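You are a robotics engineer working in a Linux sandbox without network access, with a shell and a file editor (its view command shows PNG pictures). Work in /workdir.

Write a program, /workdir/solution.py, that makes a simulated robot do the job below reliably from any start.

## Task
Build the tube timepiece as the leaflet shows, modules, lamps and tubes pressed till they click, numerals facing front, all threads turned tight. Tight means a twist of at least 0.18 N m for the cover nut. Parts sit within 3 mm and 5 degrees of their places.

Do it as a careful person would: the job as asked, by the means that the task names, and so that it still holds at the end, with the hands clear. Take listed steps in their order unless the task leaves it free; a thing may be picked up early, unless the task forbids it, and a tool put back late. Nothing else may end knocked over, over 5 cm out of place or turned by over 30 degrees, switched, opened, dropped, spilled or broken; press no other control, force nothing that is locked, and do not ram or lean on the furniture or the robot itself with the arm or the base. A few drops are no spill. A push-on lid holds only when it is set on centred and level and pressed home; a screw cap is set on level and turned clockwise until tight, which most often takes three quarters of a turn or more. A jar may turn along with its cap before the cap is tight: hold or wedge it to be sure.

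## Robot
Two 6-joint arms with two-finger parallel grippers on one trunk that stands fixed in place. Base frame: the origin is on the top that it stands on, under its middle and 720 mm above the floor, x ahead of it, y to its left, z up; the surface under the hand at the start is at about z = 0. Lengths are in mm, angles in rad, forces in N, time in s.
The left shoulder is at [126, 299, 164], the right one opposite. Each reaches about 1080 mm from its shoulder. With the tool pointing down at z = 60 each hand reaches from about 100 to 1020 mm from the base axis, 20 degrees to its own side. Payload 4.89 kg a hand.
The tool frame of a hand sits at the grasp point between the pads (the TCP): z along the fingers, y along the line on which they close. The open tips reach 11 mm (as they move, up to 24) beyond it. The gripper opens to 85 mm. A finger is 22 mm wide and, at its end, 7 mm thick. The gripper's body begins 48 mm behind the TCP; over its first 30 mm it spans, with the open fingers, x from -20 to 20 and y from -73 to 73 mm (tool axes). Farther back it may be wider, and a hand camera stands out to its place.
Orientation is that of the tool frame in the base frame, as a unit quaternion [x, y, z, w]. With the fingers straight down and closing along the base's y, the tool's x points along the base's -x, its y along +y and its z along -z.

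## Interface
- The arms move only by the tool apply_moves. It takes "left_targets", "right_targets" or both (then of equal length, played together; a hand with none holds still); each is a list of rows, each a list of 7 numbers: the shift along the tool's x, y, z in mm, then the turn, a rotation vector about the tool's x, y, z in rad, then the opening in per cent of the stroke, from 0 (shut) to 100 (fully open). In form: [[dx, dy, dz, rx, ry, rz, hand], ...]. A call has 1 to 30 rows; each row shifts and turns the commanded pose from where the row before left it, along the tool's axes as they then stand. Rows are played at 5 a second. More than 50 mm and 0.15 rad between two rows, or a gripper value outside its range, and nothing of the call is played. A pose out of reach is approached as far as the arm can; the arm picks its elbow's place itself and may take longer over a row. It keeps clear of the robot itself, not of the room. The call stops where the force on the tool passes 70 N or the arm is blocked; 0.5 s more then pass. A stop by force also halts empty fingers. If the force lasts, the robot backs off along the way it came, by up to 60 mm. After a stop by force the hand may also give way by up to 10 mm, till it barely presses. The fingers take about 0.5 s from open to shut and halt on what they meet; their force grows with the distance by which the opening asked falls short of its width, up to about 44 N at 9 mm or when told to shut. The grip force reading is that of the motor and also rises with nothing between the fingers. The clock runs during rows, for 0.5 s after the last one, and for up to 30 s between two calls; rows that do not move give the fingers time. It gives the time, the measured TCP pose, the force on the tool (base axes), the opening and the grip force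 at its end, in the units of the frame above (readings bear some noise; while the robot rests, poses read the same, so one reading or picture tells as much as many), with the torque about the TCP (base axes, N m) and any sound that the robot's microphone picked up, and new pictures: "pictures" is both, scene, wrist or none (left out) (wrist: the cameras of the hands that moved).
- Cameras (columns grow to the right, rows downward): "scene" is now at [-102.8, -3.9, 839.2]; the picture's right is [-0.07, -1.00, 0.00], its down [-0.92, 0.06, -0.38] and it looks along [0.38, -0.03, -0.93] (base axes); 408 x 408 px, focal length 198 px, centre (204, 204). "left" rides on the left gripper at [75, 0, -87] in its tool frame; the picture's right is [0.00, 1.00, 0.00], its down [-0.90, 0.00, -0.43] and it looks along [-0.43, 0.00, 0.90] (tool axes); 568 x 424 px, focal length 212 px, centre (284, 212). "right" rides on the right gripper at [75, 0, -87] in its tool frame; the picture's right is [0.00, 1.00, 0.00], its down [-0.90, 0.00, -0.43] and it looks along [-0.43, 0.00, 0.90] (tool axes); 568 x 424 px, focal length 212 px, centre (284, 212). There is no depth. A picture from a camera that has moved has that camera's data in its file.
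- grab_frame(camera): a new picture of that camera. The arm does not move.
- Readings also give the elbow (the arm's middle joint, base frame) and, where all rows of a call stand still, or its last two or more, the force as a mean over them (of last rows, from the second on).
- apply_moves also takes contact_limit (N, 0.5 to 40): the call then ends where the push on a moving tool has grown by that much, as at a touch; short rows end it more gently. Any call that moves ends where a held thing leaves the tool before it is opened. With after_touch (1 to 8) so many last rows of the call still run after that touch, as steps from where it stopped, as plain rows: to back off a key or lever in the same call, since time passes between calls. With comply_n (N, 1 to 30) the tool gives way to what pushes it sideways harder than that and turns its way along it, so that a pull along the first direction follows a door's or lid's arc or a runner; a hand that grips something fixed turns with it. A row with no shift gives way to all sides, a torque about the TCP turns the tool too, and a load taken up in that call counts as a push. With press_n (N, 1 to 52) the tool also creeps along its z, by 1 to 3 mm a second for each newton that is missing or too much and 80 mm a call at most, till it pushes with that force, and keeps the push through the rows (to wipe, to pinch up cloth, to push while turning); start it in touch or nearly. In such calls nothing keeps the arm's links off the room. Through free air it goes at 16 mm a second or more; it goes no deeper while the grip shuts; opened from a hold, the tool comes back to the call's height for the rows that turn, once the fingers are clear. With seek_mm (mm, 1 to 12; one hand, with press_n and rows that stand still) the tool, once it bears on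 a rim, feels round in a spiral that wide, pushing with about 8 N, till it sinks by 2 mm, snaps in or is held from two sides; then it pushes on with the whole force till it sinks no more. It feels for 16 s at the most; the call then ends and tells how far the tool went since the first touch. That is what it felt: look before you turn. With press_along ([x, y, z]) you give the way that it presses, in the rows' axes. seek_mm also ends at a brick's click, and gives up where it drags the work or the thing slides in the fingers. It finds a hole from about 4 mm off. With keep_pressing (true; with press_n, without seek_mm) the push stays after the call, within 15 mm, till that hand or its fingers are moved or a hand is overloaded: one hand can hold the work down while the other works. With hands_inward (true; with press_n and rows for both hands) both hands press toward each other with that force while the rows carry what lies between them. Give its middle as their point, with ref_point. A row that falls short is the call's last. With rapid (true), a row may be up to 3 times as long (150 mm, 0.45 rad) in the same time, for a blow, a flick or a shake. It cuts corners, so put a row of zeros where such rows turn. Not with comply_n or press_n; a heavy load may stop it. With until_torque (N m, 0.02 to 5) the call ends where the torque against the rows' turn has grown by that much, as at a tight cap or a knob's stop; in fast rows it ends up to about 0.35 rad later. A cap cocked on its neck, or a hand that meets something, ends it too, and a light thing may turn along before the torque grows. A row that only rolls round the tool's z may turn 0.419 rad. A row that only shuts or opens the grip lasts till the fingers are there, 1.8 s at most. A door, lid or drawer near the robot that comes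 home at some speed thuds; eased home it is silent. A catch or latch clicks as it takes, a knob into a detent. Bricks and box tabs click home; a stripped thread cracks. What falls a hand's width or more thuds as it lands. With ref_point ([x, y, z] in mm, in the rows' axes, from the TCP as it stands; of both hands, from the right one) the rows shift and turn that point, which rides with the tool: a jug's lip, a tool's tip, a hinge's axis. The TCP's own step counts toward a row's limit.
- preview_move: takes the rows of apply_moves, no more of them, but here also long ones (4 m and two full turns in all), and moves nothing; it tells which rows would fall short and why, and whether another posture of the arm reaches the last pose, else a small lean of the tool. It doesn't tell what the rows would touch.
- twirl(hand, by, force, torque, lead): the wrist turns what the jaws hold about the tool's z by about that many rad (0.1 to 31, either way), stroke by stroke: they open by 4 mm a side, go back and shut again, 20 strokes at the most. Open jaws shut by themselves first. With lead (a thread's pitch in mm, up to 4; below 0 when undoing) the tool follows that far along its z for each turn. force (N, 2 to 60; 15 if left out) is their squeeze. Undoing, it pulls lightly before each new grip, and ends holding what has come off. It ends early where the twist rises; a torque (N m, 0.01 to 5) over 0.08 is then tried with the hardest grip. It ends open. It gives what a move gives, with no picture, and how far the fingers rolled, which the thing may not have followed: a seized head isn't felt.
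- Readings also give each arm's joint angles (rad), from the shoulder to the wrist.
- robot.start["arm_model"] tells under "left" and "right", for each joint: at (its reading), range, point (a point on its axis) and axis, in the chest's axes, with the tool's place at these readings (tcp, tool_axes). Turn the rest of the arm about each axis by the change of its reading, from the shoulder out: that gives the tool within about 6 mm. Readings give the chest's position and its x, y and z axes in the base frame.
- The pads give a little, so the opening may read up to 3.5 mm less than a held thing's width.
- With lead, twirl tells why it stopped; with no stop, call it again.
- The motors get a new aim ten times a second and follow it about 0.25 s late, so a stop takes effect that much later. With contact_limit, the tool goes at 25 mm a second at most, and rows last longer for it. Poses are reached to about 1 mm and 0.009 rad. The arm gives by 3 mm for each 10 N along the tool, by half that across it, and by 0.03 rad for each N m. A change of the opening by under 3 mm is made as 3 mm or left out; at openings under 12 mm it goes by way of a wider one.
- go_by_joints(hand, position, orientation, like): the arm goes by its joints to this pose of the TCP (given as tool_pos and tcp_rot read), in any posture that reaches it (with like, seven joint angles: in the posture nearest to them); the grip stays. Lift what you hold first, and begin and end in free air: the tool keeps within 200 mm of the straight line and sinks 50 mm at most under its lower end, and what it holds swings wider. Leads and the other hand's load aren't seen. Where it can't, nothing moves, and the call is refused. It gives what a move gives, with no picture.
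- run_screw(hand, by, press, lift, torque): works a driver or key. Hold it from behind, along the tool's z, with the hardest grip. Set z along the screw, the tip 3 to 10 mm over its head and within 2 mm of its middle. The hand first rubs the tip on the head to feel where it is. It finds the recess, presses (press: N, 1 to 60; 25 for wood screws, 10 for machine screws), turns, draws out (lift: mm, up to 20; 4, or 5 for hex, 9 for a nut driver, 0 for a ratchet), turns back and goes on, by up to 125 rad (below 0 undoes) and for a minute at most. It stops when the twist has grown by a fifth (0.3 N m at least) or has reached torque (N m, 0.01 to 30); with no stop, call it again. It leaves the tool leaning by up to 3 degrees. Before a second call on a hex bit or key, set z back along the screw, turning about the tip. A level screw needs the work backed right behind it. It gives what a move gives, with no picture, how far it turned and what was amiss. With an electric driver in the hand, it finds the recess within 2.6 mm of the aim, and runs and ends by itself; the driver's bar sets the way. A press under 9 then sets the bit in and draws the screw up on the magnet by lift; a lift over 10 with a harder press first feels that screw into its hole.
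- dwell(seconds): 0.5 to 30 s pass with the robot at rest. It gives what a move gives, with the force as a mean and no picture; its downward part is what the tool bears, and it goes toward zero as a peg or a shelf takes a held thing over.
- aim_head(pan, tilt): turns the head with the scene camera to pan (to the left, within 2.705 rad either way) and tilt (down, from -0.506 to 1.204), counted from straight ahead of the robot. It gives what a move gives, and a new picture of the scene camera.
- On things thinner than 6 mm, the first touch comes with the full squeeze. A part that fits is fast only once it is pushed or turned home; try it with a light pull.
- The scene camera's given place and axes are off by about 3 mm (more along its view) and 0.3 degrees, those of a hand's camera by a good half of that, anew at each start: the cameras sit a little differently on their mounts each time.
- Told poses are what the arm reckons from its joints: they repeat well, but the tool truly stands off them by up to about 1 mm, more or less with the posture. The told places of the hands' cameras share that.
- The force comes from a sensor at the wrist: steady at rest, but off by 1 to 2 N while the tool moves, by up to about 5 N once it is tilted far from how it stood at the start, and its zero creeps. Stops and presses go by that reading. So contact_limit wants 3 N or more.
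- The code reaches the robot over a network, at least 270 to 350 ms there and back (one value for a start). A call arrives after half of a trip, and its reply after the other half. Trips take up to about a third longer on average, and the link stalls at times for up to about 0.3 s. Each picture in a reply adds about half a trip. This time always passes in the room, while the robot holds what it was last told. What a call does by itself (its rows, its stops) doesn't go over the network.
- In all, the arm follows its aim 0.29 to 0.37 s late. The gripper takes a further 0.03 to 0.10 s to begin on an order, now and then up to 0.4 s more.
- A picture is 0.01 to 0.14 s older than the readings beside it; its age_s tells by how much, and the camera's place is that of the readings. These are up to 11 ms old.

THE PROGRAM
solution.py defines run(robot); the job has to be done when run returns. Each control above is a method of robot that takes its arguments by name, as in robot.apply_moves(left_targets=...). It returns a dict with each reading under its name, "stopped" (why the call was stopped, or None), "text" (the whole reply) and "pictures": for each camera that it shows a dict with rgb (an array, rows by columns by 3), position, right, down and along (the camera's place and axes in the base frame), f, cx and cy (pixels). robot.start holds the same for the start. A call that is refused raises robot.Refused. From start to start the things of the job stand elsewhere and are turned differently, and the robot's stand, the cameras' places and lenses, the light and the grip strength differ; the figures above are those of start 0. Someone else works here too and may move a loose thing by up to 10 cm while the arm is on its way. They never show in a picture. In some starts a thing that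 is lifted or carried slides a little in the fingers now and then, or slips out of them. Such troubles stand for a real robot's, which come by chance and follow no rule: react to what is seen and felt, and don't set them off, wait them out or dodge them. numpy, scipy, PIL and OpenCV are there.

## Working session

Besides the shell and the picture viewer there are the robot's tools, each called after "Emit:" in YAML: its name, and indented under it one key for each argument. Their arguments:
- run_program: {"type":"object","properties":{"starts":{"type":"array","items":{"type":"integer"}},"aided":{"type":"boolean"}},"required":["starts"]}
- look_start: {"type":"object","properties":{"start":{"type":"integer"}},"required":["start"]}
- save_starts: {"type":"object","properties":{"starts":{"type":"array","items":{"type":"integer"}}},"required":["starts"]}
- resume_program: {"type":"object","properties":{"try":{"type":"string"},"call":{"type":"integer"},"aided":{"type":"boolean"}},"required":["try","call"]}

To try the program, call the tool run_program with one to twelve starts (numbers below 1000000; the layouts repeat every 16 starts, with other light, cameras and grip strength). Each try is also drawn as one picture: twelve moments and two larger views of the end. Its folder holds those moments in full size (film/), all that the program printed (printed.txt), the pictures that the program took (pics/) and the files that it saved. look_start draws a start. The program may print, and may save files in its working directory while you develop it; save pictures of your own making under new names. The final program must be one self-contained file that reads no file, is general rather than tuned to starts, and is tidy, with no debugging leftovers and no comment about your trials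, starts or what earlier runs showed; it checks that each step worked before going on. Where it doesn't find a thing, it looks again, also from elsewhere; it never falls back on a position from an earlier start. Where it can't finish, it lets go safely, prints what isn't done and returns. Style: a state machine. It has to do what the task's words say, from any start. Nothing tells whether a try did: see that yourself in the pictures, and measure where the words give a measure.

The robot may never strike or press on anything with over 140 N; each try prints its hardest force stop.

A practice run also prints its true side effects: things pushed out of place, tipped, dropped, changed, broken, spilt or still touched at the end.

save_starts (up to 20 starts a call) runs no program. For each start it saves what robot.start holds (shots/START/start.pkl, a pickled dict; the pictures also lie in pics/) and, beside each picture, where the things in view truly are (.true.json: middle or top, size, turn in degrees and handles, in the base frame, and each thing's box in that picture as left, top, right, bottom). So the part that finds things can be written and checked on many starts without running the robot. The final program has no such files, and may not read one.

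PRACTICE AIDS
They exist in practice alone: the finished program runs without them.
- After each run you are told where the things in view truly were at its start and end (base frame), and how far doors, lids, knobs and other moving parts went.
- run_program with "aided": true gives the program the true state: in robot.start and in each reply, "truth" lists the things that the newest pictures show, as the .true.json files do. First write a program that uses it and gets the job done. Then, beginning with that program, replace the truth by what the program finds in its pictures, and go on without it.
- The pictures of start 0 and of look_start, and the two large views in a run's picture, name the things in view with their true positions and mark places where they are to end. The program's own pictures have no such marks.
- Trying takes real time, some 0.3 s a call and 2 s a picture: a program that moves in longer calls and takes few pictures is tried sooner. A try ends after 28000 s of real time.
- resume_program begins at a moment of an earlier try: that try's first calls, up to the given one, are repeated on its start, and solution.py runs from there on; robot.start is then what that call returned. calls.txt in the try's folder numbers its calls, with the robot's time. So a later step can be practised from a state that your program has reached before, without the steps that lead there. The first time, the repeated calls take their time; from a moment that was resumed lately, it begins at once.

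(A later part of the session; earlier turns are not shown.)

Emit:
run_program:
  starts: [1,2,3,5,6,9,12,26]
  aided: true

```text
start 1: the program ran to its end; ended at 712 s after 359 calls; force stops 0; side effects: none; picture: runs/062_start1/film.png
truly, at the start (base frame, mm): clock plinth middle [186.0, -1.0, 26.0], turned 123.0 degrees; clock cover middle [402.0, -30.0, 14.0], turned -90.0 degrees; controller module middle [332.0, -283.0, 16.0], turned -88.0 degrees; timekeeper module middle [329.0, -205.0, 16.0], turned -88.0 degrees; digit tube middle [287.0, 326.0, 39.0], turned -70.0 degrees; digit tube middle [336.0, 344.0, 39.0], turned -35.0 degrees; digit tube middle [305.0, 279.0, 39.0], turned -90.0 degrees; digit tube middle [353.0, 297.0, 39.0], turned -60.0 degrees; digit tube middle [322.0, 232.0, 39.0], turned -110.0 degrees; digit tube middle [370.0, 250.0, 39.0], turned -55.0 degrees; dot lamp middle [339.0, 185.0, 29.0], turned -70.0 degrees; dot lamp middle [388.0, 203.0, 29.0], turned -70.0 degrees; leaflet middle [555.0, -100.0, 133.0], turned -88.0 degrees; leaflet middle [541.0, 345.0, 133.0], turned 90.0 degrees; yellow scrap tray middle [725.0, 420.0, 13.0], turned 90.0 degrees; cover rest middle [402.0, -30.0, 6.0], turned -90.0 degrees
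truly, at the end (base frame, mm): clock plinth middle [185.0, -1.0, 26.0], turned 123.0 degrees; cover spacer middle [266.0, -92.0, 34.0], turned -12.0 degrees; cover spacer middle [136.0, 109.0, 34.0], turned -25.0 degrees; clock cover middle [201.0, 9.0, 42.0], turned 123.0 degrees; supply module middle [206.0, -77.0, 39.0], turned 123.0 degrees; controller module middle [165.0, -15.0, 38.0], turned 124.0 degrees; timekeeper module middle [127.0, 44.0, 38.0], turned 123.0 degrees; cover nut middle [276.0, -379.0, 8.0], turned -90.0 degrees; cover nut middle [195.0, -381.0, 8.0], turned -57.0 degrees; digit tube middle [287.0, 326.0, 39.0], turned -70.0 degrees; digit tube middle [336.0, 344.0, 39.0], turned -35.0 degrees; digit tube middle [305.0, 279.0, 39.0], turned -90.0 degrees; digit tube middle [353.0, 297.0, 39.0], turned -60.0 degrees; digit tube middle [322.0, 232.0, 39.0], turned -110.0 degrees; digit tube middle [370.0, 250.0, 39.0], turned -55.0 degrees; dot lamp middle [339.0, 185.0, 29.0], turned -70.0 degrees

start 2: the program ran to its end; ended at 854 s after 413 calls; force stops 0; side effects: none; picture: runs/062_start2/film.png
truly, at the start (base frame, mm): clock plinth middle [166.0, 194.0, 26.0], turned -34.0 degrees; cover spacer middle [197.0, -188.0, 6.0], turned -64.0 degrees; cover spacer middle [275.0, 38.0, 6.0], turned 17.0 degrees; clock cover middle [369.0, 299.0, 14.0], turned -98.0 degrees; supply module middle [371.0, -239.0, 10.0], turned -2.0 degrees; controller module middle [385.0, -62.0, 16.0], turned -96.0 degrees; timekeeper module middle [393.0, 16.0, 16.0], turned -96.0 degrees; cover nut middle [265.0, -6.0, 8.0], turned 139.0 degrees; cover nut middle [338.0, 91.0, 8.0], turned 15.0 degrees; digit tube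 middle [241.0, 574.0, 39.0], turned -90.0 degrees; digit tube middle [293.0, 574.0, 39.0], turned -55.0 degrees; digit tube middle [241.0, 524.0, 39.0], turned -110.0 degrees; digit tube middle [293.0, 524.0, 39.0], turned -80.0 degrees; digit tube middle [241.0, 474.0, 39.0], turned -130.0 degrees; digit tube middle [293.0, 474.0, 39.0], turned -75.0 degrees; dot lamp middle [241.0, 424.0, 29.0], turned -90.0 degrees
truly, at the end (base frame, mm): clock plinth middle [166.0, 195.0, 26.0], turned -34.0 degrees; cover spacer middle [255.0, 112.0, 34.0], turned 157.0 degrees; cover spacer middle [57.0, 246.0, 34.0], turned 56.0 degrees; clock cover middle [156.0, 178.0, 42.0], turned -34.0 degrees; supply module middle [118.0, 256.0, 39.0], turned -34.0 degrees; controller module middle [180.0, 214.0, 38.0], turned -33.0 degrees; timekeeper module middle [238.0, 175.0, 38.0], turned -33.0 degrees; cover nut middle [265.0, -6.0, 8.0], turned 139.0 degrees; cover nut middle [338.0, 91.0, 8.0], turned 15.0 degrees

start 3: the program ran to its end; ended at 739 s after 358 calls; force stops 0; side effects: none; picture: runs/062_start3/film.png
truly, at the start (base frame, mm): clock plinth middle [220.0, 118.0, 26.0], turned 112.0 degrees; cover spacer middle [263.0, -60.0, 6.0], turned -37.0 degrees; clock cover middle [384.0, 94.0, 14.0], turned -98.0 degrees; supply module middle [405.0, -288.0, 17.0], turned -90.0 degrees; controller module middle [405.0, -218.0, 16.0], turned -90.0 degrees; timekeeper module middle [405.0, -140.0, 16.0], turned -90.0 degrees; cover nut middle [268.0, -101.0, 8.0], turned -23.0 degrees; cover nut middle [351.0, -192.0, 8.0], turned 67.0 degrees; digit tube middle [294.0, 445.0, 39.0], turned -74.0 degrees; digit tube middle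 [343.0, 460.0, 39.0], turned -39.0 degrees; digit tube middle [308.0, 397.0, 39.0], turned -94.0 degrees; digit tube middle [358.0, 412.0, 39.0], turned -64.0 degrees; digit tube middle [322.0, 349.0, 39.0], turned -114.0 degrees; digit tube middle [372.0, 364.0, 39.0], turned -59.0 degrees; dot lamp middle [336.0, 302.0, 29.0], turned -74.0 degrees; dot lamp middle [386.0, 316.0, 29.0], turned -74.0 degrees
truly, at the end (base frame, mm): clock plinth middle [220.0, 118.0, 26.0], turned 112.0 degrees; cover spacer middle [283.0, 14.0, 34.0], turned -55.0 degrees; cover spacer middle [191.0, 237.0, 34.0], turned -36.0 degrees; clock cover middle [238.0, 125.0, 42.0], turned -68.0 degrees; supply module middle [226.0, 40.0, 39.0], turned 113.0 degrees; controller module middle [197.0, 109.0, 38.0], turned 113.0 degrees; timekeeper module middle [171.0, 174.0, 38.0], turned 113.0 degrees; cover nut middle [268.0, -101.0, 8.0], turned -23.0 degrees; cover nut middle [351.0, -192.0, 8.0], turned 67.0 degrees; digit tube middle [294.0, 445.0, 39.0], turned -74.0 degrees

start 5: the program ran to its end; ended at 804 s after 392 calls; force stops 0; side effects: none; picture: runs/062_start5/film.png
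truly, at the start (base frame, mm): clock plinth middle [130.0, -135.0, 26.0], turned 7.0 degrees; cover spacer middle [254.0, -12.0, 6.0], turned 118.0 degrees; clock cover middle [402.0, 20.0, 14.0], turned -90.0 degrees; supply module middle [335.0, -345.0, 17.0], turned -114.0 degrees; controller module middle [364.0, -281.0, 16.0], turned -114.0 degrees; timekeeper module middle [396.0, -210.0, 16.0], turned -114.0 degrees; cover nut middle [267.0, -430.0, 8.0], turned -86.0 degrees; digit tube middle [256.0, 310.0, 39.0], turned -98.0 degrees; digit tube middle [307.0, 302.0, 39.0], turned -63.0 degrees; digit tube middle [249.0, 260.0, 39.0], turned -118.0 degrees; digit tube middle [300.0, 253.0, 39.0], turned -88.0 degrees; digit tube middle [241.0, 211.0, 39.0], turned -138.0 degrees; digit tube middle [293.0, 203.0, 39.0], turned -83.0 degrees; dot lamp middle [286.0, 154.0, 29.0], turned -98.0 degrees; hood nut middle [725.0, 296.0, 125.0], turned 90.0 degrees; inlet hood middle [725.0, 230.0, 127.0], turned 90.0 degrees
truly, at the end (base frame, mm): clock plinth middle [130.0, -134.0, 26.0], turned 7.0 degrees; cover spacer middle [13.0, -167.0, 34.0], turned -129.0 degrees; cover spacer middle [252.0, -138.0, 34.0], turned -153.0 degrees; clock cover middle [132.0, -152.0, 42.0], turned -173.0 degrees; supply module middle [53.0, -119.0, 39.0], turned 6.0 degrees; controller module middle [127.0, -110.0, 38.0], turned 8.0 degrees; timekeeper module middle [197.0, -101.0, 38.0], turned 7.0 degrees; cover nut middle [208.0, 80.0, 8.0], turned -76.0 degrees; digit tube middle [293.0, 203.0, 39.0], turned -83.0 degrees; dot lamp middle [234.0, 162.0, 29.0], turned -98.0 degrees; dot lamp middle [286.0, 154.0, 29.0], turned -98.0 degrees

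start 6: the program ran to its end; ended at 859 s after 446 calls; force stops 0; side effects: none; picture: runs/062_start6/film.png
truly, at the start (base frame, mm): clock plinth middle [178.0, 46.0, 26.0], turned -105.0 degrees; cover spacer middle [278.0, -310.0, 6.0], turned 114.0 degrees; clock cover middle [330.0, 38.0, 14.0], turned -95.0 degrees; supply module middle [354.0, -325.0, 17.0], turned -93.0 degrees; controller module middle [357.0, -255.0, 16.0], turned -93.0 degrees; timekeeper module middle [360.0, -177.0, 16.0], turned -93.0 degrees; cover nut middle [272.0, -222.0, 8.0], turned -80.0 degrees; digit tube middle [223.0, 408.0, 39.0], turned -90.0 degrees; digit tube middle [275.0, 408.0, 39.0], turned -55.0 degrees; digit tube middle [223.0, 358.0, 39.0], turned -110.0 degrees; digit tube middle [275.0, 358.0, 39.0], turned -80.0 degrees; digit tube middle [223.0, 308.0, 39.0], turned -130.0 degrees; digit tube middle [275.0, 308.0, 39.0], turned -75.0 degrees; dot lamp middle [275.0, 258.0, 29.0], turned -90.0 degrees; leaflet middle [494.0, -43.0, 133.0], turned -90.0 degrees; hood nut middle [675.0, 164.0, 125.0], turned 90.0 degrees
truly, at the end (base frame, mm): clock plinth middle [180.0, 46.0, 26.0], turned -105.0 degrees; cover spacer middle [193.0, 167.0, 34.0], turned 115.0 degrees; clock cover middle [162.0, 51.0, 42.0], turned 75.0 degrees; supply module middle [223.0, 113.0, 39.0], turned -105.0 degrees; controller module middle [204.0, 40.0, 38.0], turned -106.0 degrees; timekeeper module middle [185.0, -27.0, 38.0], turned -105.0 degrees; cover nut middle [203.0, -191.0, 8.0], turned 1.0 degrees; digit tube middle [223.0, 408.0, 39.0], turned -90.0 degrees; digit tube middle [275.0, 408.0, 39.0], turned -55.0 degrees; digit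 tube middle [223.0, 358.0, 39.0], turned -110.0 degrees; digit tube middle [275.0, 358.0, 39.0], turned -80.0 degrees; digit tube middle [275.0, 308.0, 39.0], turned -75.0 degrees; dot lamp middle [275.0, 258.0, 29.0], turned -90.0 degrees

start 9: the program ran to its end; ended at 787 s after 385 calls; force stops 0; side effects: none; picture: runs/062_start9/film.png
truly, at the start (base frame, mm): clock plinth middle [171.0, -100.0, 26.0], turned 63.0 degrees; clock cover middle [402.0, 20.0, 14.0], turned -90.0 degrees; supply module middle [405.0, -338.0, 17.0], turned -90.0 degrees; controller module middle [405.0, -268.0, 16.0], turned -90.0 degrees; timekeeper module middle [405.0, -190.0, 16.0], turned -90.0 degrees; cover nut middle [349.0, -331.0, 8.0], turned -14.0 degrees; cover nut middle [331.0, -206.0, 8.0], turned -64.0 degrees; digit tube middle [316.0, 226.0, 39.0], turned -58.0 degrees; dot lamp middle [331.0, 178.0, 29.0], turned -73.0 degrees; leaflet middle [541.0, 395.0, 133.0], turned 90.0 degrees; hood nut middle [725.0, 296.0, 125.0], turned 90.0 degrees; leaflet middle [539.0, -50.0, 133.0], turned -90.0 degrees; inlet hood middle [725.0, 230.0, 127.0], turned 90.0 degrees; fleece cassette middle [725.0, 230.0, 100.0], turned 90.0 degrees; new cassette middle [725.0, 230.0, 80.0], turned 90.0 degrees; hood nut middle [725.0, 164.0, 125.0], turned 90.0 degrees
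truly, at the end (base frame, mm): clock plinth middle [171.0, -100.0, 26.0], turned 62.0 degrees; cover spacer middle [243.0, -3.0, 34.0], turned -121.0 degrees; clock cover middle [188.0, -110.0, 42.0], turned -118.0 degrees; supply module middle [115.0, -155.0, 39.0], turned 62.0 degrees; controller module middle [150.0, -89.0, 38.0], turned 63.0 degrees; timekeeper module middle [182.0, -27.0, 38.0], turned 63.0 degrees

start 12: the program ran to its end; ended at 624 s after 308 calls; force stops 0; side effects: none; picture: runs/062_start12/film.png
truly, at the start (base frame, mm): clock plinth middle [147.0, 9.0, 26.0], turned -85.0 degrees; cover spacer middle [236.0, 187.0, 6.0], turned -174.0 degrees; clock cover middle [369.0, 82.0, 14.0], turned -80.0 degrees; timekeeper module middle [398.0, -89.0, 9.0], turned 1.0 degrees; digit tube middle [266.0, 397.0, 39.0], turned -66.0 degrees; digit tube middle [313.0, 418.0, 39.0], turned -31.0 degrees; digit tube middle [286.0, 351.0, 39.0], turned -86.0 degrees; digit tube middle [334.0, 373.0, 39.0], turned -56.0 degrees; digit tube middle [307.0, 306.0, 39.0], turned -106.0 degrees; digit tube middle [354.0, 327.0, 39.0], turned -51.0 degrees; dot lamp middle [327.0, 260.0, 29.0], turned -66.0 degrees; dot lamp middle [375.0, 282.0, 29.0], turned -66.0 degrees; leaflet middle [539.0, -50.0, 133.0], turned -90.0 degrees; inlet hood middle [725.0, 230.0, 127.0], turned 90.0 degrees; fleece cassette middle [725.0, 230.0, 100.0], turned 90.0 degrees; new cassette middle [725.0, 230.0, 80.0], turned 90.0 degrees
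truly, at the end (base frame, mm): clock plinth middle [147.0, 9.0, 26.0], turned -85.0 degrees; cover spacer middle [138.0, -112.0, 34.0], turned -9.0 degrees; clock cover middle [128.0, 8.0, 42.0], turned -85.0 degrees; supply module middle [165.0, 86.0, 39.0], turned -86.0 degrees; controller module middle [171.0, 11.0, 38.0], turned -85.0 degrees; timekeeper module middle [177.0, -59.0, 38.0], turned -84.0 degrees; digit tube middle [266.0, 397.0, 39.0], turned -66.0 degrees; digit tube middle [313.0, 418.0, 39.0], turned -31.0 degrees; digit tube middle [286.0, 351.0, 39.0], turned -86.0 degrees; digit tube middle [334.0, 373.0, 39.0], turned -56.0 degrees; digit tube middle [307.0, 306.0, 39.0], turned -106.0 degrees; digit tube middle [354.0, 327.0, 39.0], turned -51.0 degrees; dot lamp middle [327.0, 260.0, 29.0], turned -66.0 degrees; dot lamp middle [375.0, 282.0, 29.0], turned -66.0 degrees

start 26: the program ran to its end; ended at 763 s after 379 calls; force stops 0; side effects: none; picture: runs/062_start26/film.png
truly, at the start (base frame, mm): clock plinth middle [174.0, 244.0, 26.0], turned 7.0 degrees; cover spacer middle [246.0, 517.0, 6.0], turned 153.0 degrees; cover spacer middle [141.0, 486.0, 6.0], turned 94.0 degrees; clock cover middle [331.0, 553.0, 14.0], turned -83.0 degrees; supply module middle [355.0, 112.0, 17.0], turned -90.0 degrees; controller module middle [355.0, 182.0, 16.0], turned -90.0 degrees; timekeeper module middle [355.0, 260.0, 16.0], turned -90.0 degrees; cover nut middle [179.0, 445.0, 8.0], turned 152.0 degrees; digit tube middle [200.0, 836.0, 39.0], turned -115.0 degrees; digit tube middle [247.0, 814.0, 39.0], turned -80.0 degrees; digit tube middle [179.0, 791.0, 39.0], turned -135.0 degrees; digit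 tube middle [226.0, 769.0, 39.0], turned -105.0 degrees; digit tube middle [158.0, 746.0, 39.0], turned -155.0 degrees; digit tube middle [205.0, 724.0, 39.0], turned -100.0 degrees; dot lamp middle [136.0, 701.0, 29.0], turned -115.0 degrees; dot lamp middle [184.0, 679.0, 29.0], turned -115.0 degrees
truly, at the end (base frame, mm): clock plinth middle [174.0, 244.0, 26.0], turned 8.0 degrees; cover spacer middle [57.0, 209.0, 34.0], turned 27.0 degrees; clock cover middle [177.0, 226.0, 42.0], turned -173.0 degrees; supply module middle [96.0, 258.0, 39.0], turned 7.0 degrees; controller module middle [171.0, 268.0, 38.0], turned 8.0 degrees; timekeeper module middle [240.0, 277.0, 38.0], turned 8.0 degrees; cover nut middle [256.0, 477.0, 8.0], turned 153.0 degrees
```

```bash
cd /workdir; python3 dev/dsum.py 062 | cut -c1-200; cat sm.sh; cat src/a_head.py | head -40
```

```text
== 062_start1
   L189 cover: 302,-6,27,14,11 S loc(t11.79) take
   L208 cover: 269,1,29,70,13 S loc(t13.83) take CHECK
== 062_start2
   L215 cover: 210,224,40,95,27 S loc(t28.68) take
   L236 cover: 155,179,54,-33,0 S loc(t1.68) take !cover_does_not_go_home CHECK
== 062_start3
   L174 cover: 278,120,32,60,15 S loc(t15.76) take
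   L193 cover: 314,146,4,115,1 S loc(t0.78) take CHECK
== 062_start5
   L179 cover: 296,-39,4,9,1 S loc(t1.78) take
   L199 cover: 211,-54,2,5,0 S loc(t0.75) take down loc(t0.75) take CHECK
== 062_start6
   L191 cover: 258,48,30,-22,22 S loc(t23.82) take
   L212 cover: 212,67,37,9,16 S loc(t17.77) take !fingers_met_something_ loc(t17.69) take !cover_does_not_come_fr loc(t16.80) R loc(t19.74) take CHECK
== 062_start9
   L183 cover: 330,-11,10,-37,4 S loc(t4.75) take
   L202 cover: 230,-96,28,-101,28 S loc(t28.70) take !fingers_met_something_ loc(t29.73) take CHECK
== 062_start12
   L177 cover: 128,8,42,-85,0 S loc(t1.80) take CHECK
== 062_start26
   L191 cover: 306,350,30,-121,24 S loc(t25.72) take
   L210 cover: 274,305,29,108,12 S loc(t12.71) S loc(t12.66) take CHECK
#!/bin/sh
# usage: sm.sh RUN -> troubles of each start
for d in /workdir/runs/$1_start*; do
echo "== $(basename $d) checks $(grep -c '^\[check' $d/log.txt) $(grep '^\[' $d/log.txt | tail -1 | cut -c1-40) real $(stat -c %y $d/log.txt | cut -c12-16)"
grep -v "^ \|^\[\|lens\|^right_\|^left_\|^chest\|^head" $d/log.txt | cut -c1-${2:-130} | uniq -c | head -${3:-14}
done
"""Builds the tube timepiece: modules, spacers, cover, nuts, lamps and tubes, in the leaflet's order.

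Lengths are in mm. A pose is a 4 x 4 matrix in the base frame. One arm works at a time while the
other stands upright. Every part is measured with the hand camera before it is taken, measured again
in the hand against the plinth, set in by touch, and checked before the next one is begun.
"""
import itertools
import re
from collections import Counter
from dataclasses import dataclass, field, replace
from functools import cached_property

import cv2
import numpy as np
from scipy import ndimage
from scipy.spatial.transform import Rotation

HANDS = ('right', 'left')
X, Y, Z = np.eye(3)


# ---------------------------------------------------------------- poses

def pose(position=(0, 0, 0), rotation=np.eye(3)):
    result = np.eye(4)
    result[:3, :3], result[:3, 3] = rotation, position
    return result


def turn(axis, degrees):
    return pose(rotation=Rotation.from_rotvec(np.multiply(axis, np.radians(degrees))).as_matrix())


def upright(x, y, z=0.0, yaw=0.0):
    return pose((x, y, z)) @ turn(Z, yaw)


def shifted(frame, offset):
    return pose(offset) @ frame
```

```bash
cd /workdir && sed -n 40,100p src/a_head.py; cat src/e_see.py
```

```text
def inverse(frame):
    return np.linalg.inv(frame)


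def carry(frame, points):
    return np.asarray(points, float) @ frame[:3, :3].T + frame[:3, 3]


def yaw_of(frame):
    return np.degrees(np.arctan2(frame[1, 0] - frame[0, 1], frame[0, 0] + frame[1, 1]))


def lean_of(frame):
    return np.degrees(np.arccos(np.clip(frame[2, 2], -1, 1)))


def wrap(degrees, period=360):
    return (degrees + period / 2) % period - period / 2


def angle_between(a, b):
    return np.degrees(np.arccos(np.clip((np.trace(a[:3, :3].T @ b[:3, :3]) - 1) / 2, -1, 1)))


def distance(a, b):
    return np.linalg.norm(a[:3, 3] - b[:3, 3])


def straight(start, goal, step, degrees=8.0):
    count = max(1, int(np.ceil(distance(start, goal) / step)), int(np.ceil(angle_between(start, goal) / degrees)))
    spin = Rotation.from_matrix(goal[:3, :3] @ start[:3, :3].T).as_rotvec()
    return [pose(start[:3, 3] + s * (goal[:3, 3] - start[:3, 3]),
                 Rotation.from_rotvec(s * spin).as_matrix() @ start[:3, :3]) for s in np.arange(1, count + 1) / count]


DOWN = turn(Y, 180)


# ---------------------------------------------------------------- measuring with pictures

@dataclass
class Paint:
    """A colour as bands of hue, saturation and brightness, and the way it differs from its surroundings."""
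    hue: tuple = (-999, 999)
    saturation: tuple = (-1, 9)
    brightness: tuple = (-9, 9)
    tint: tuple = (0, 0, 0)


LIGHTER, DARKER = (0.3, 0.5, 0.2), (-0.3, -0.5, -0.2)
PAINTS = {
    'any': Paint(),
    'white': Paint(saturation=(-1, 0.11), brightness=(-0.55, 9), tint=LIGHTER),
    'grey': Paint(saturation=(-1, 0.115), brightness=(-1.25, -0.2)),
    'mica': Paint(saturation=(-1, 0.13), brightness=(-0.9, 9)),
    'metal': Paint(saturation=(-1, 0.13), brightness=(-1.4, 9)),
    'dark': Paint(saturation=(-1, 0.3), brightness=(-9, -1.15)),
    'black': Paint(brightness=(-9, -1.0), tint=DARKER),
    'red': Paint((-16, 25), (0.3, 9), tint=(0.7, -0.7, -0.5)),
    'purple': Paint((48, 88), (0.28, 9), tint=(0.3, -1.1, 0.6)),
    'blue': Paint((104, 142), (0.38, 9), tint=(-0.9, -0.2, 0.8)),
    'green': Paint((-172, -135), (0.35, 9), tint=(-0.9, 0.9, -0.2)),
    'orange': Paint((-50, -18), (0.26, 9), (-1.1, 9), (0.9, -0.2, -0.8)),
    'brass': Paint((-92, -54), (0.24, 9), tint=(0.7, 0.3, -1.1)),
    'wood': Paint((-70, 15), (0.08, 0.6)),
    'cream': Paint((-100, -55), (0.1, 0.25), (-0.6, 9), (1.0, 0.5, -1.2))}
MAT_TONE, BENCH_TONE = np.array([-0.12, 0.12, -0.3]), np.array([-0.01, -0.01, 0.13])


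def tones(image):
    """Red against green, blue against green, and brightness, all as logarithms."""
    red, green, blue = np.moveaxis(np.log(image + 6), -1, 0)
    return np.stack([red - green, blue - green, (red + green + blue) / 3], axis=-1)


def within(values, band, softness):
    return np.clip(np.minimum(values - band[0], band[1] - values) / softness + 0.5, 0, 1)


def camera_pose(picture):
    left, _, right = np.linalg.svd(np.column_stack([picture['right'], picture['down'], picture['along']]))
    return pose(picture['position'], left @ right)


def outline(points, tangents, outward, colour):
    """Edge samples, one to a row: place, direction, the way out, and how the inside differs in colour."""
    return np.hstack(np.broadcast_arrays(points, tangents, outward, np.array(PAINTS[colour].tint, float)))


def moved_edges(edges, frame):
    return np.hstack([carry(frame, edges[:, :3]), edges[:, 3:6] @ frame[:3, :3].T,
                      edges[:, 6:9] @ frame[:3, :3].T, edges[:, 9:]])


def segment(start, end, outward, colour):
    start, end = np.array(start, float), np.array(end, float)
    length = np.linalg.norm(end - start)
    count = int(length / (1.2 + length / 120))
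    shares = (np.arange(count)[:, None] + 1) / (count + 1)
    return outline(start + shares * (end - start), (end - start) / length, outward, colour)


def circle(x, y, z, radius, colour, middle=0.0, span=180.0):
    count = int(np.radians(2 * span) * radius / 1.2)
    angles = np.radians(middle + span * (2 * np.arange(count) + 1 - count) / max(count, 1))
    out = np.column_stack([np.cos(angles), np.sin(angles), 0 * angles])
    return outline((x, y, z) + radius * out, np.cross(Z, out), out, colour)


def silhouette(solid, eye):
    """The edges along which a solid stands out against what is behind it."""
    eye, half, edges = carry(inverse(solid.frame), eye), np.array(solid.half), [np.zeros((0, 12))]
    if solid.radius:
        bearing = np.degrees(np.arctan2(eye[1], eye[0]))
        span = np.degrees(np.arccos(min(solid.radius / (np.hypot(*eye[:2]) + 1e-9), 1)))
        for z in (half[2], -half[2]):
            arc = (bearing + 180, 180 - span) if eye[2] * np.sign(z) > half[2] else (bearing, span)
            edges.append(circle(0, 0, z, solid.radius, solid.colour, *arc))
        for angle in np.radians([bearing + span, bearing - span] if span else []):
            out = np.array([np.cos(angle), np.sin(angle), 0])
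            edges.append(segment(solid.radius * out - half * Z, solid.radius * out + half * Z, out, solid.colour))
    else:
        for (a, b, along), (i, j) in itertools.product([(X, Y, Z), (Y, Z, X), (Z, X, Y)], lattice((1, -1), (1, -1))):
            if (eye @ a * i > half @ a) != (eye @ b * j > half @ b):
                middle, out = half * (i * a + j * b), i * a + j * b
                edges.append(segment(middle - half * along, middle + half * along, out, solid.colour))
    return moved_edges(np.vstack(edges), solid.frame)


def fill(image, pixels, value):
    hull = cv2.convexHull(np.round(16 * np.clip(pixels, -3e4, 3e4)).astype(np.int32))
    cv2.fillConvexPoly(image, hull, value, shift=4)


def hand_solids(gap):
    """The gripper in the tool's frame, a little too large, for telling what it hides."""
    tip, solids = tip_reach(gap), [block(0, 0, 42, 110, -110, -58), block(0, 0, 30, 90, -60, -49)]
    for side in (1, -1):
        for length, width, bottom, top in ((23, 8, tip - 14, tip + 0.5), (23, 15, tip - 39, tip - 10),
                                           (32, 30, -70, tip - 40)):
            solids.append(block(0, side * (gap + width - 0.6) / 2, length, width, bottom, top))
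        solids.append(rod(*np.array([(0, side * (gap / 2.3 + 23), tip - 48), (0, side * 62, -56)]), 11))
    return solids


def rod(start, end, radius):
    axis = (end - start) / np.linalg.norm(end - start)
    frame = pose((start + end) / 2, Rotation.align_vectors([axis], [Z])[0].as_matrix())
    return Solid(frame, (radius, radius, np.linalg.norm(end - start) / 2 + radius), radius)


def robot_solids(joints, looking=None):
    """The mast and both arms, but for the hand whose camera is looking."""
    solids = [cylinder(0, 0, 48, 0, 60), block(-30, 0, 160, 60, 60, 100), rod(MAST[3, :3], MAST[-6, :3], 32)]
    for hand in HANDS:
        spheres = forward(hand, joints[hand])[1]
        solids.append(cylinder(*spheres[0, :2], 77, 0, 50))
        for link in range(1, list(LINKS).index('gripper') if hand == looking else len(LINKS)):
            solids.append(rod(*spheres[LINK_OF == link][[0, -1]], RADII[LINK_OF == link][0] + 6))
    return solids


class View:
    """A picture with the pose of its camera and the parts of the robot that stand in its way."""

    def __init__(self, picture, frame, blockers=(), zoom=1.0):
        self.image = cv2.GaussianBlur(picture['rgb'].astype(np.float32), (0, 0), 0.55)
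        self.focal, self.centre = zoom * picture['f'], np.array([picture['cx'], picture['cy']]) - 0.5
        self.frame, self.blockers = frame, list(blockers)
        self.clear = ~self.covered(self.blockers)
        self.tones, self.paints = tones(cv2.GaussianBlur(self.image, (0, 0), 0.5)), {}

    @property
    def eye(self):
        return self.frame[:3, 3]

    def pixels(self, in_camera):
        return self.centre + self.focal * in_camera[..., :2] / np.maximum(in_camera[..., 2:], 1e-3)

    def project(self, points):
        return self.pixels(carry(inverse(self.frame), points))

    def ground(self, pixels, height):
        """Where the rays through these pixels meet a level plane."""
        flat = (np.asarray(pixels, float) - self.centre) / self.focal
        rays = np.concatenate([flat, np.ones_like(flat[..., :1])], axis=-1) @ self.frame[:3, :3].T
        return self.eye + rays * (height - self.eye[2]) / np.minimum(rays[..., 2:], -1e-3)

    def inside(self, pixels, margin=3):
        size = np.array(self.image.shape[1::-1]) - 1
        return np.all((pixels > margin) & (pixels < size - margin), axis=-1)

    def scale(self, point):
        """Pixels to the millimetre at this point."""
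        return self.focal / max(carry(inverse(self.frame), point)[2], 20)

    def sample(self, pixels):
        where = np.moveaxis(pixels[..., ::-1], -1, 0)
        return np.stack([ndimage.map_coordinates(self.image[..., channel], where, order=1, mode='nearest')
                         for channel in range(3)], axis=-1)

    def look_up(self, layer, points):
        """The values of a layer over the picture at these points, and zero outside of the picture."""
        where = np.moveaxis(self.project(points)[..., ::-1], -1, 0)
        return ndimage.map_coordinates(layer.astype(np.float32), where, order=1)

    def covered(self, solids, margin=0):
        """The pixels that these solids cover."""
        mask = np.zeros(self.image.shape[:2], np.uint8)
        for solid in solids:
            points = carry(inverse(self.frame), solid.corners())
            if points[:, 2].min() < 5:
                points = carry(inverse(self.frame), solid.points())
            if np.any(points[:, 2] > 5):
                fill(mask, self.pixels(points[points[:, 2] > 5]), 1)
        return cv2.dilate(mask, np.ones((2 * margin + 1,) * 2, np.uint8)) > 0

    def balance(self, bench, solids):
        """Takes out the cast and brightness of the picture by the bare mat and bench in it."""
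        pixels = np.argwhere((self.clear & ~self.covered(solids, 2))[::5, ::5])[:, ::-1] * 5
        points = self.ground(pixels, 0)
        off = self.tones[pixels[:, 1], pixels[:, 0]] - np.where(bench.on_mat(points)[:, None], MAT_TONE, BENCH_TONE)
        bare = bench.holds(points, -25)
        self.tones = self.tones - np.median(off[bare] if bare.sum() > 30 else off, axis=0).astype(np.float32)

    def paint(self, colour):
        """How well each pixel agrees with a colour, from 0 to 1."""
        if colour not in self.paints:
            paint, (red, blue, brightness) = PAINTS[colour], np.moveaxis(self.tones, -1, 0)
            saturation = np.hypot(red, blue)
            self.paints[colour] = np.minimum.reduce([
                within(np.degrees(np.arctan2(blue, red)), paint.hue, 10), within(brightness, paint.brightness, 0.25),
                within(saturation, paint.saturation, 0.01 + 0.25 * saturation), self.clear]).astype(np.float32)
        return self.paints[colour]

    def shows(self, points, solids=(), margin=0.6):
        """Which points are in the picture with nothing in the way."""
        seen = self.inside(self.project(points))
        clutter, rays = Clutter([*self.blockers, *solids], hollow=True), self.eye - points
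        lengths = np.linalg.norm(rays, axis=1)
        travelled = np.full(len(points), 2.5)
        for _ in range(45):
            open_ = np.flatnonzero(seen & (travelled < lengths - 25))
            if not len(open_):
                break
            room = clutter.distances(points[open_] + rays[open_] * (travelled / lengths)[open_, None])
            seen[open_] = room > np.minimum(margin, 0.1 * travelled[open_] - 0.3)
            travelled[open_] += np.maximum(room, 1.2)
        return seen

    def across(self, edges, relative):
        """The edges' pixels and their outward normals in the picture."""
        points = carry(relative, edges[:, :3])
        pixels = self.pixels(points)
        along = self.pixels(points + 0.1 * edges[:, 3:6] @ relative[:3, :3].T) - pixels
        out = self.pixels(points + 0.1 * edges[:, 6:9] @ relative[:3, :3].T) - pixels
        normals = along[:, ::-1] * (1, -1) / (np.linalg.norm(along, axis=1, keepdims=True) + 1e-9)
        return pixels, normals * np.where((normals * out).sum(1, keepdims=True) < 0, -1, 1)

    def contrast(self, pixels, normals, tints):
        """How strongly the picture steps across each row of edge samples, in the way that its tint asks."""
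        inner, outer = self.sample(pixels - 0.6 * normals), self.sample(pixels + 0.6 * normals)
        step = (inner - outer) / ((inner + outer).mean((-1, -2), keepdims=True) / 2 + 25)
        return np.where(np.any(tints != 0, axis=-1), (step * tints).sum(-1), np.sqrt((step ** 2).mean(-1)))

    def match(self, edges, relative, reach):
        """Looks across each edge sample for the step in the picture: its pixel, normal and weight."""
        pixels, normals = self.across(edges, relative)
        offsets = np.arange(-reach - 0.25, reach + 0.3, 0.25)
        response = self.contrast(pixels[:, None] + offsets[:, None] * normals[:, None], normals[:, None],
                                 edges[:, None, 9:])
        middle, before, after = response[:, 1:-1], response[:, :-2], response[:, 2:]
        peaks = np.where((middle >= before) & (middle > after), middle, 0)
        best = np.argmax(np.minimum(peaks, 0.25 + 0.1 * peaks) * np.exp(-0.5 * (offsets[1:-1] / reach) ** 2), axis=1)
        rows = np.arange(len(edges))
        low, top, high = before[rows, best], middle[rows, best], after[rows, best]
        shift = offsets[best + 1] + np.clip(0.125 * (low - high) / np.minimum(low - 2 * top + high, -1e-6), -0.2, 0.2)
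        return pixels + shift[:, None] * normals, normals, np.clip((peaks[rows, best] - 0.025) / 0.08, 0, 1)


def nudge(params):
    """A small motion from three shifts in mm and three turns in degrees."""
    return pose(params[:3], Rotation.from_rotvec(np.radians(params[3:6])).as_matrix())


def register(sights, spreads, reaches=(3.0, 2.0, 1.25)):
    """Fits parameters so that edges fall on the steps in the pictures.

    A sight is a view, its edges and a function from the parameters to the edges' frame as the camera
    has it. Spreads say how far each parameter may be expected to stray from zero. Returns the
    parameters, the share of edges that were found in place and how far each parameter is in doubt.
    """
    spreads = np.array(spreads, float)
    params, free = np.zeros(len(spreads)), np.flatnonzero(spreads)
    prior = np.diag(spreads[free] ** -2.0)
    for reach in reaches:
        matches = [view.match(edges, relative(params), reach) for view, edges, relative in sights]
        strengths = np.concatenate([strength for _, _, strength in matches])

        def misses(trial):
            return np.concatenate([((view.pixels(carry(relative(trial), edges[:, :3])) - found) * normals).sum(1)
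                                   for (view, edges, relative), (found, normals, _) in zip(sights, matches)])

        for tolerance in (reach / 2, reach / 3, reach / 4):
            miss = misses(params)
            slopes = np.column_stack([(misses(params + 0.01 * np.eye(len(params))[i]) - miss) / 0.01 for i in free])
            weights = strengths / (1 + (miss / tolerance) ** 2) / 0.6 ** 2
            normal = slopes.T @ (slopes * weights[:, None]) + prior
            params[free] -= np.linalg.solve(normal, slopes.T @ (weights * miss) + prior @ params[free])
    doubt = np.zeros(len(spreads))
    doubt[free] = np.sqrt(np.diag(np.linalg.inv(normal)))
    return params, float(np.mean((np.abs(misses(params)) < 0.7) & (strengths > 0.25))), doubt
```

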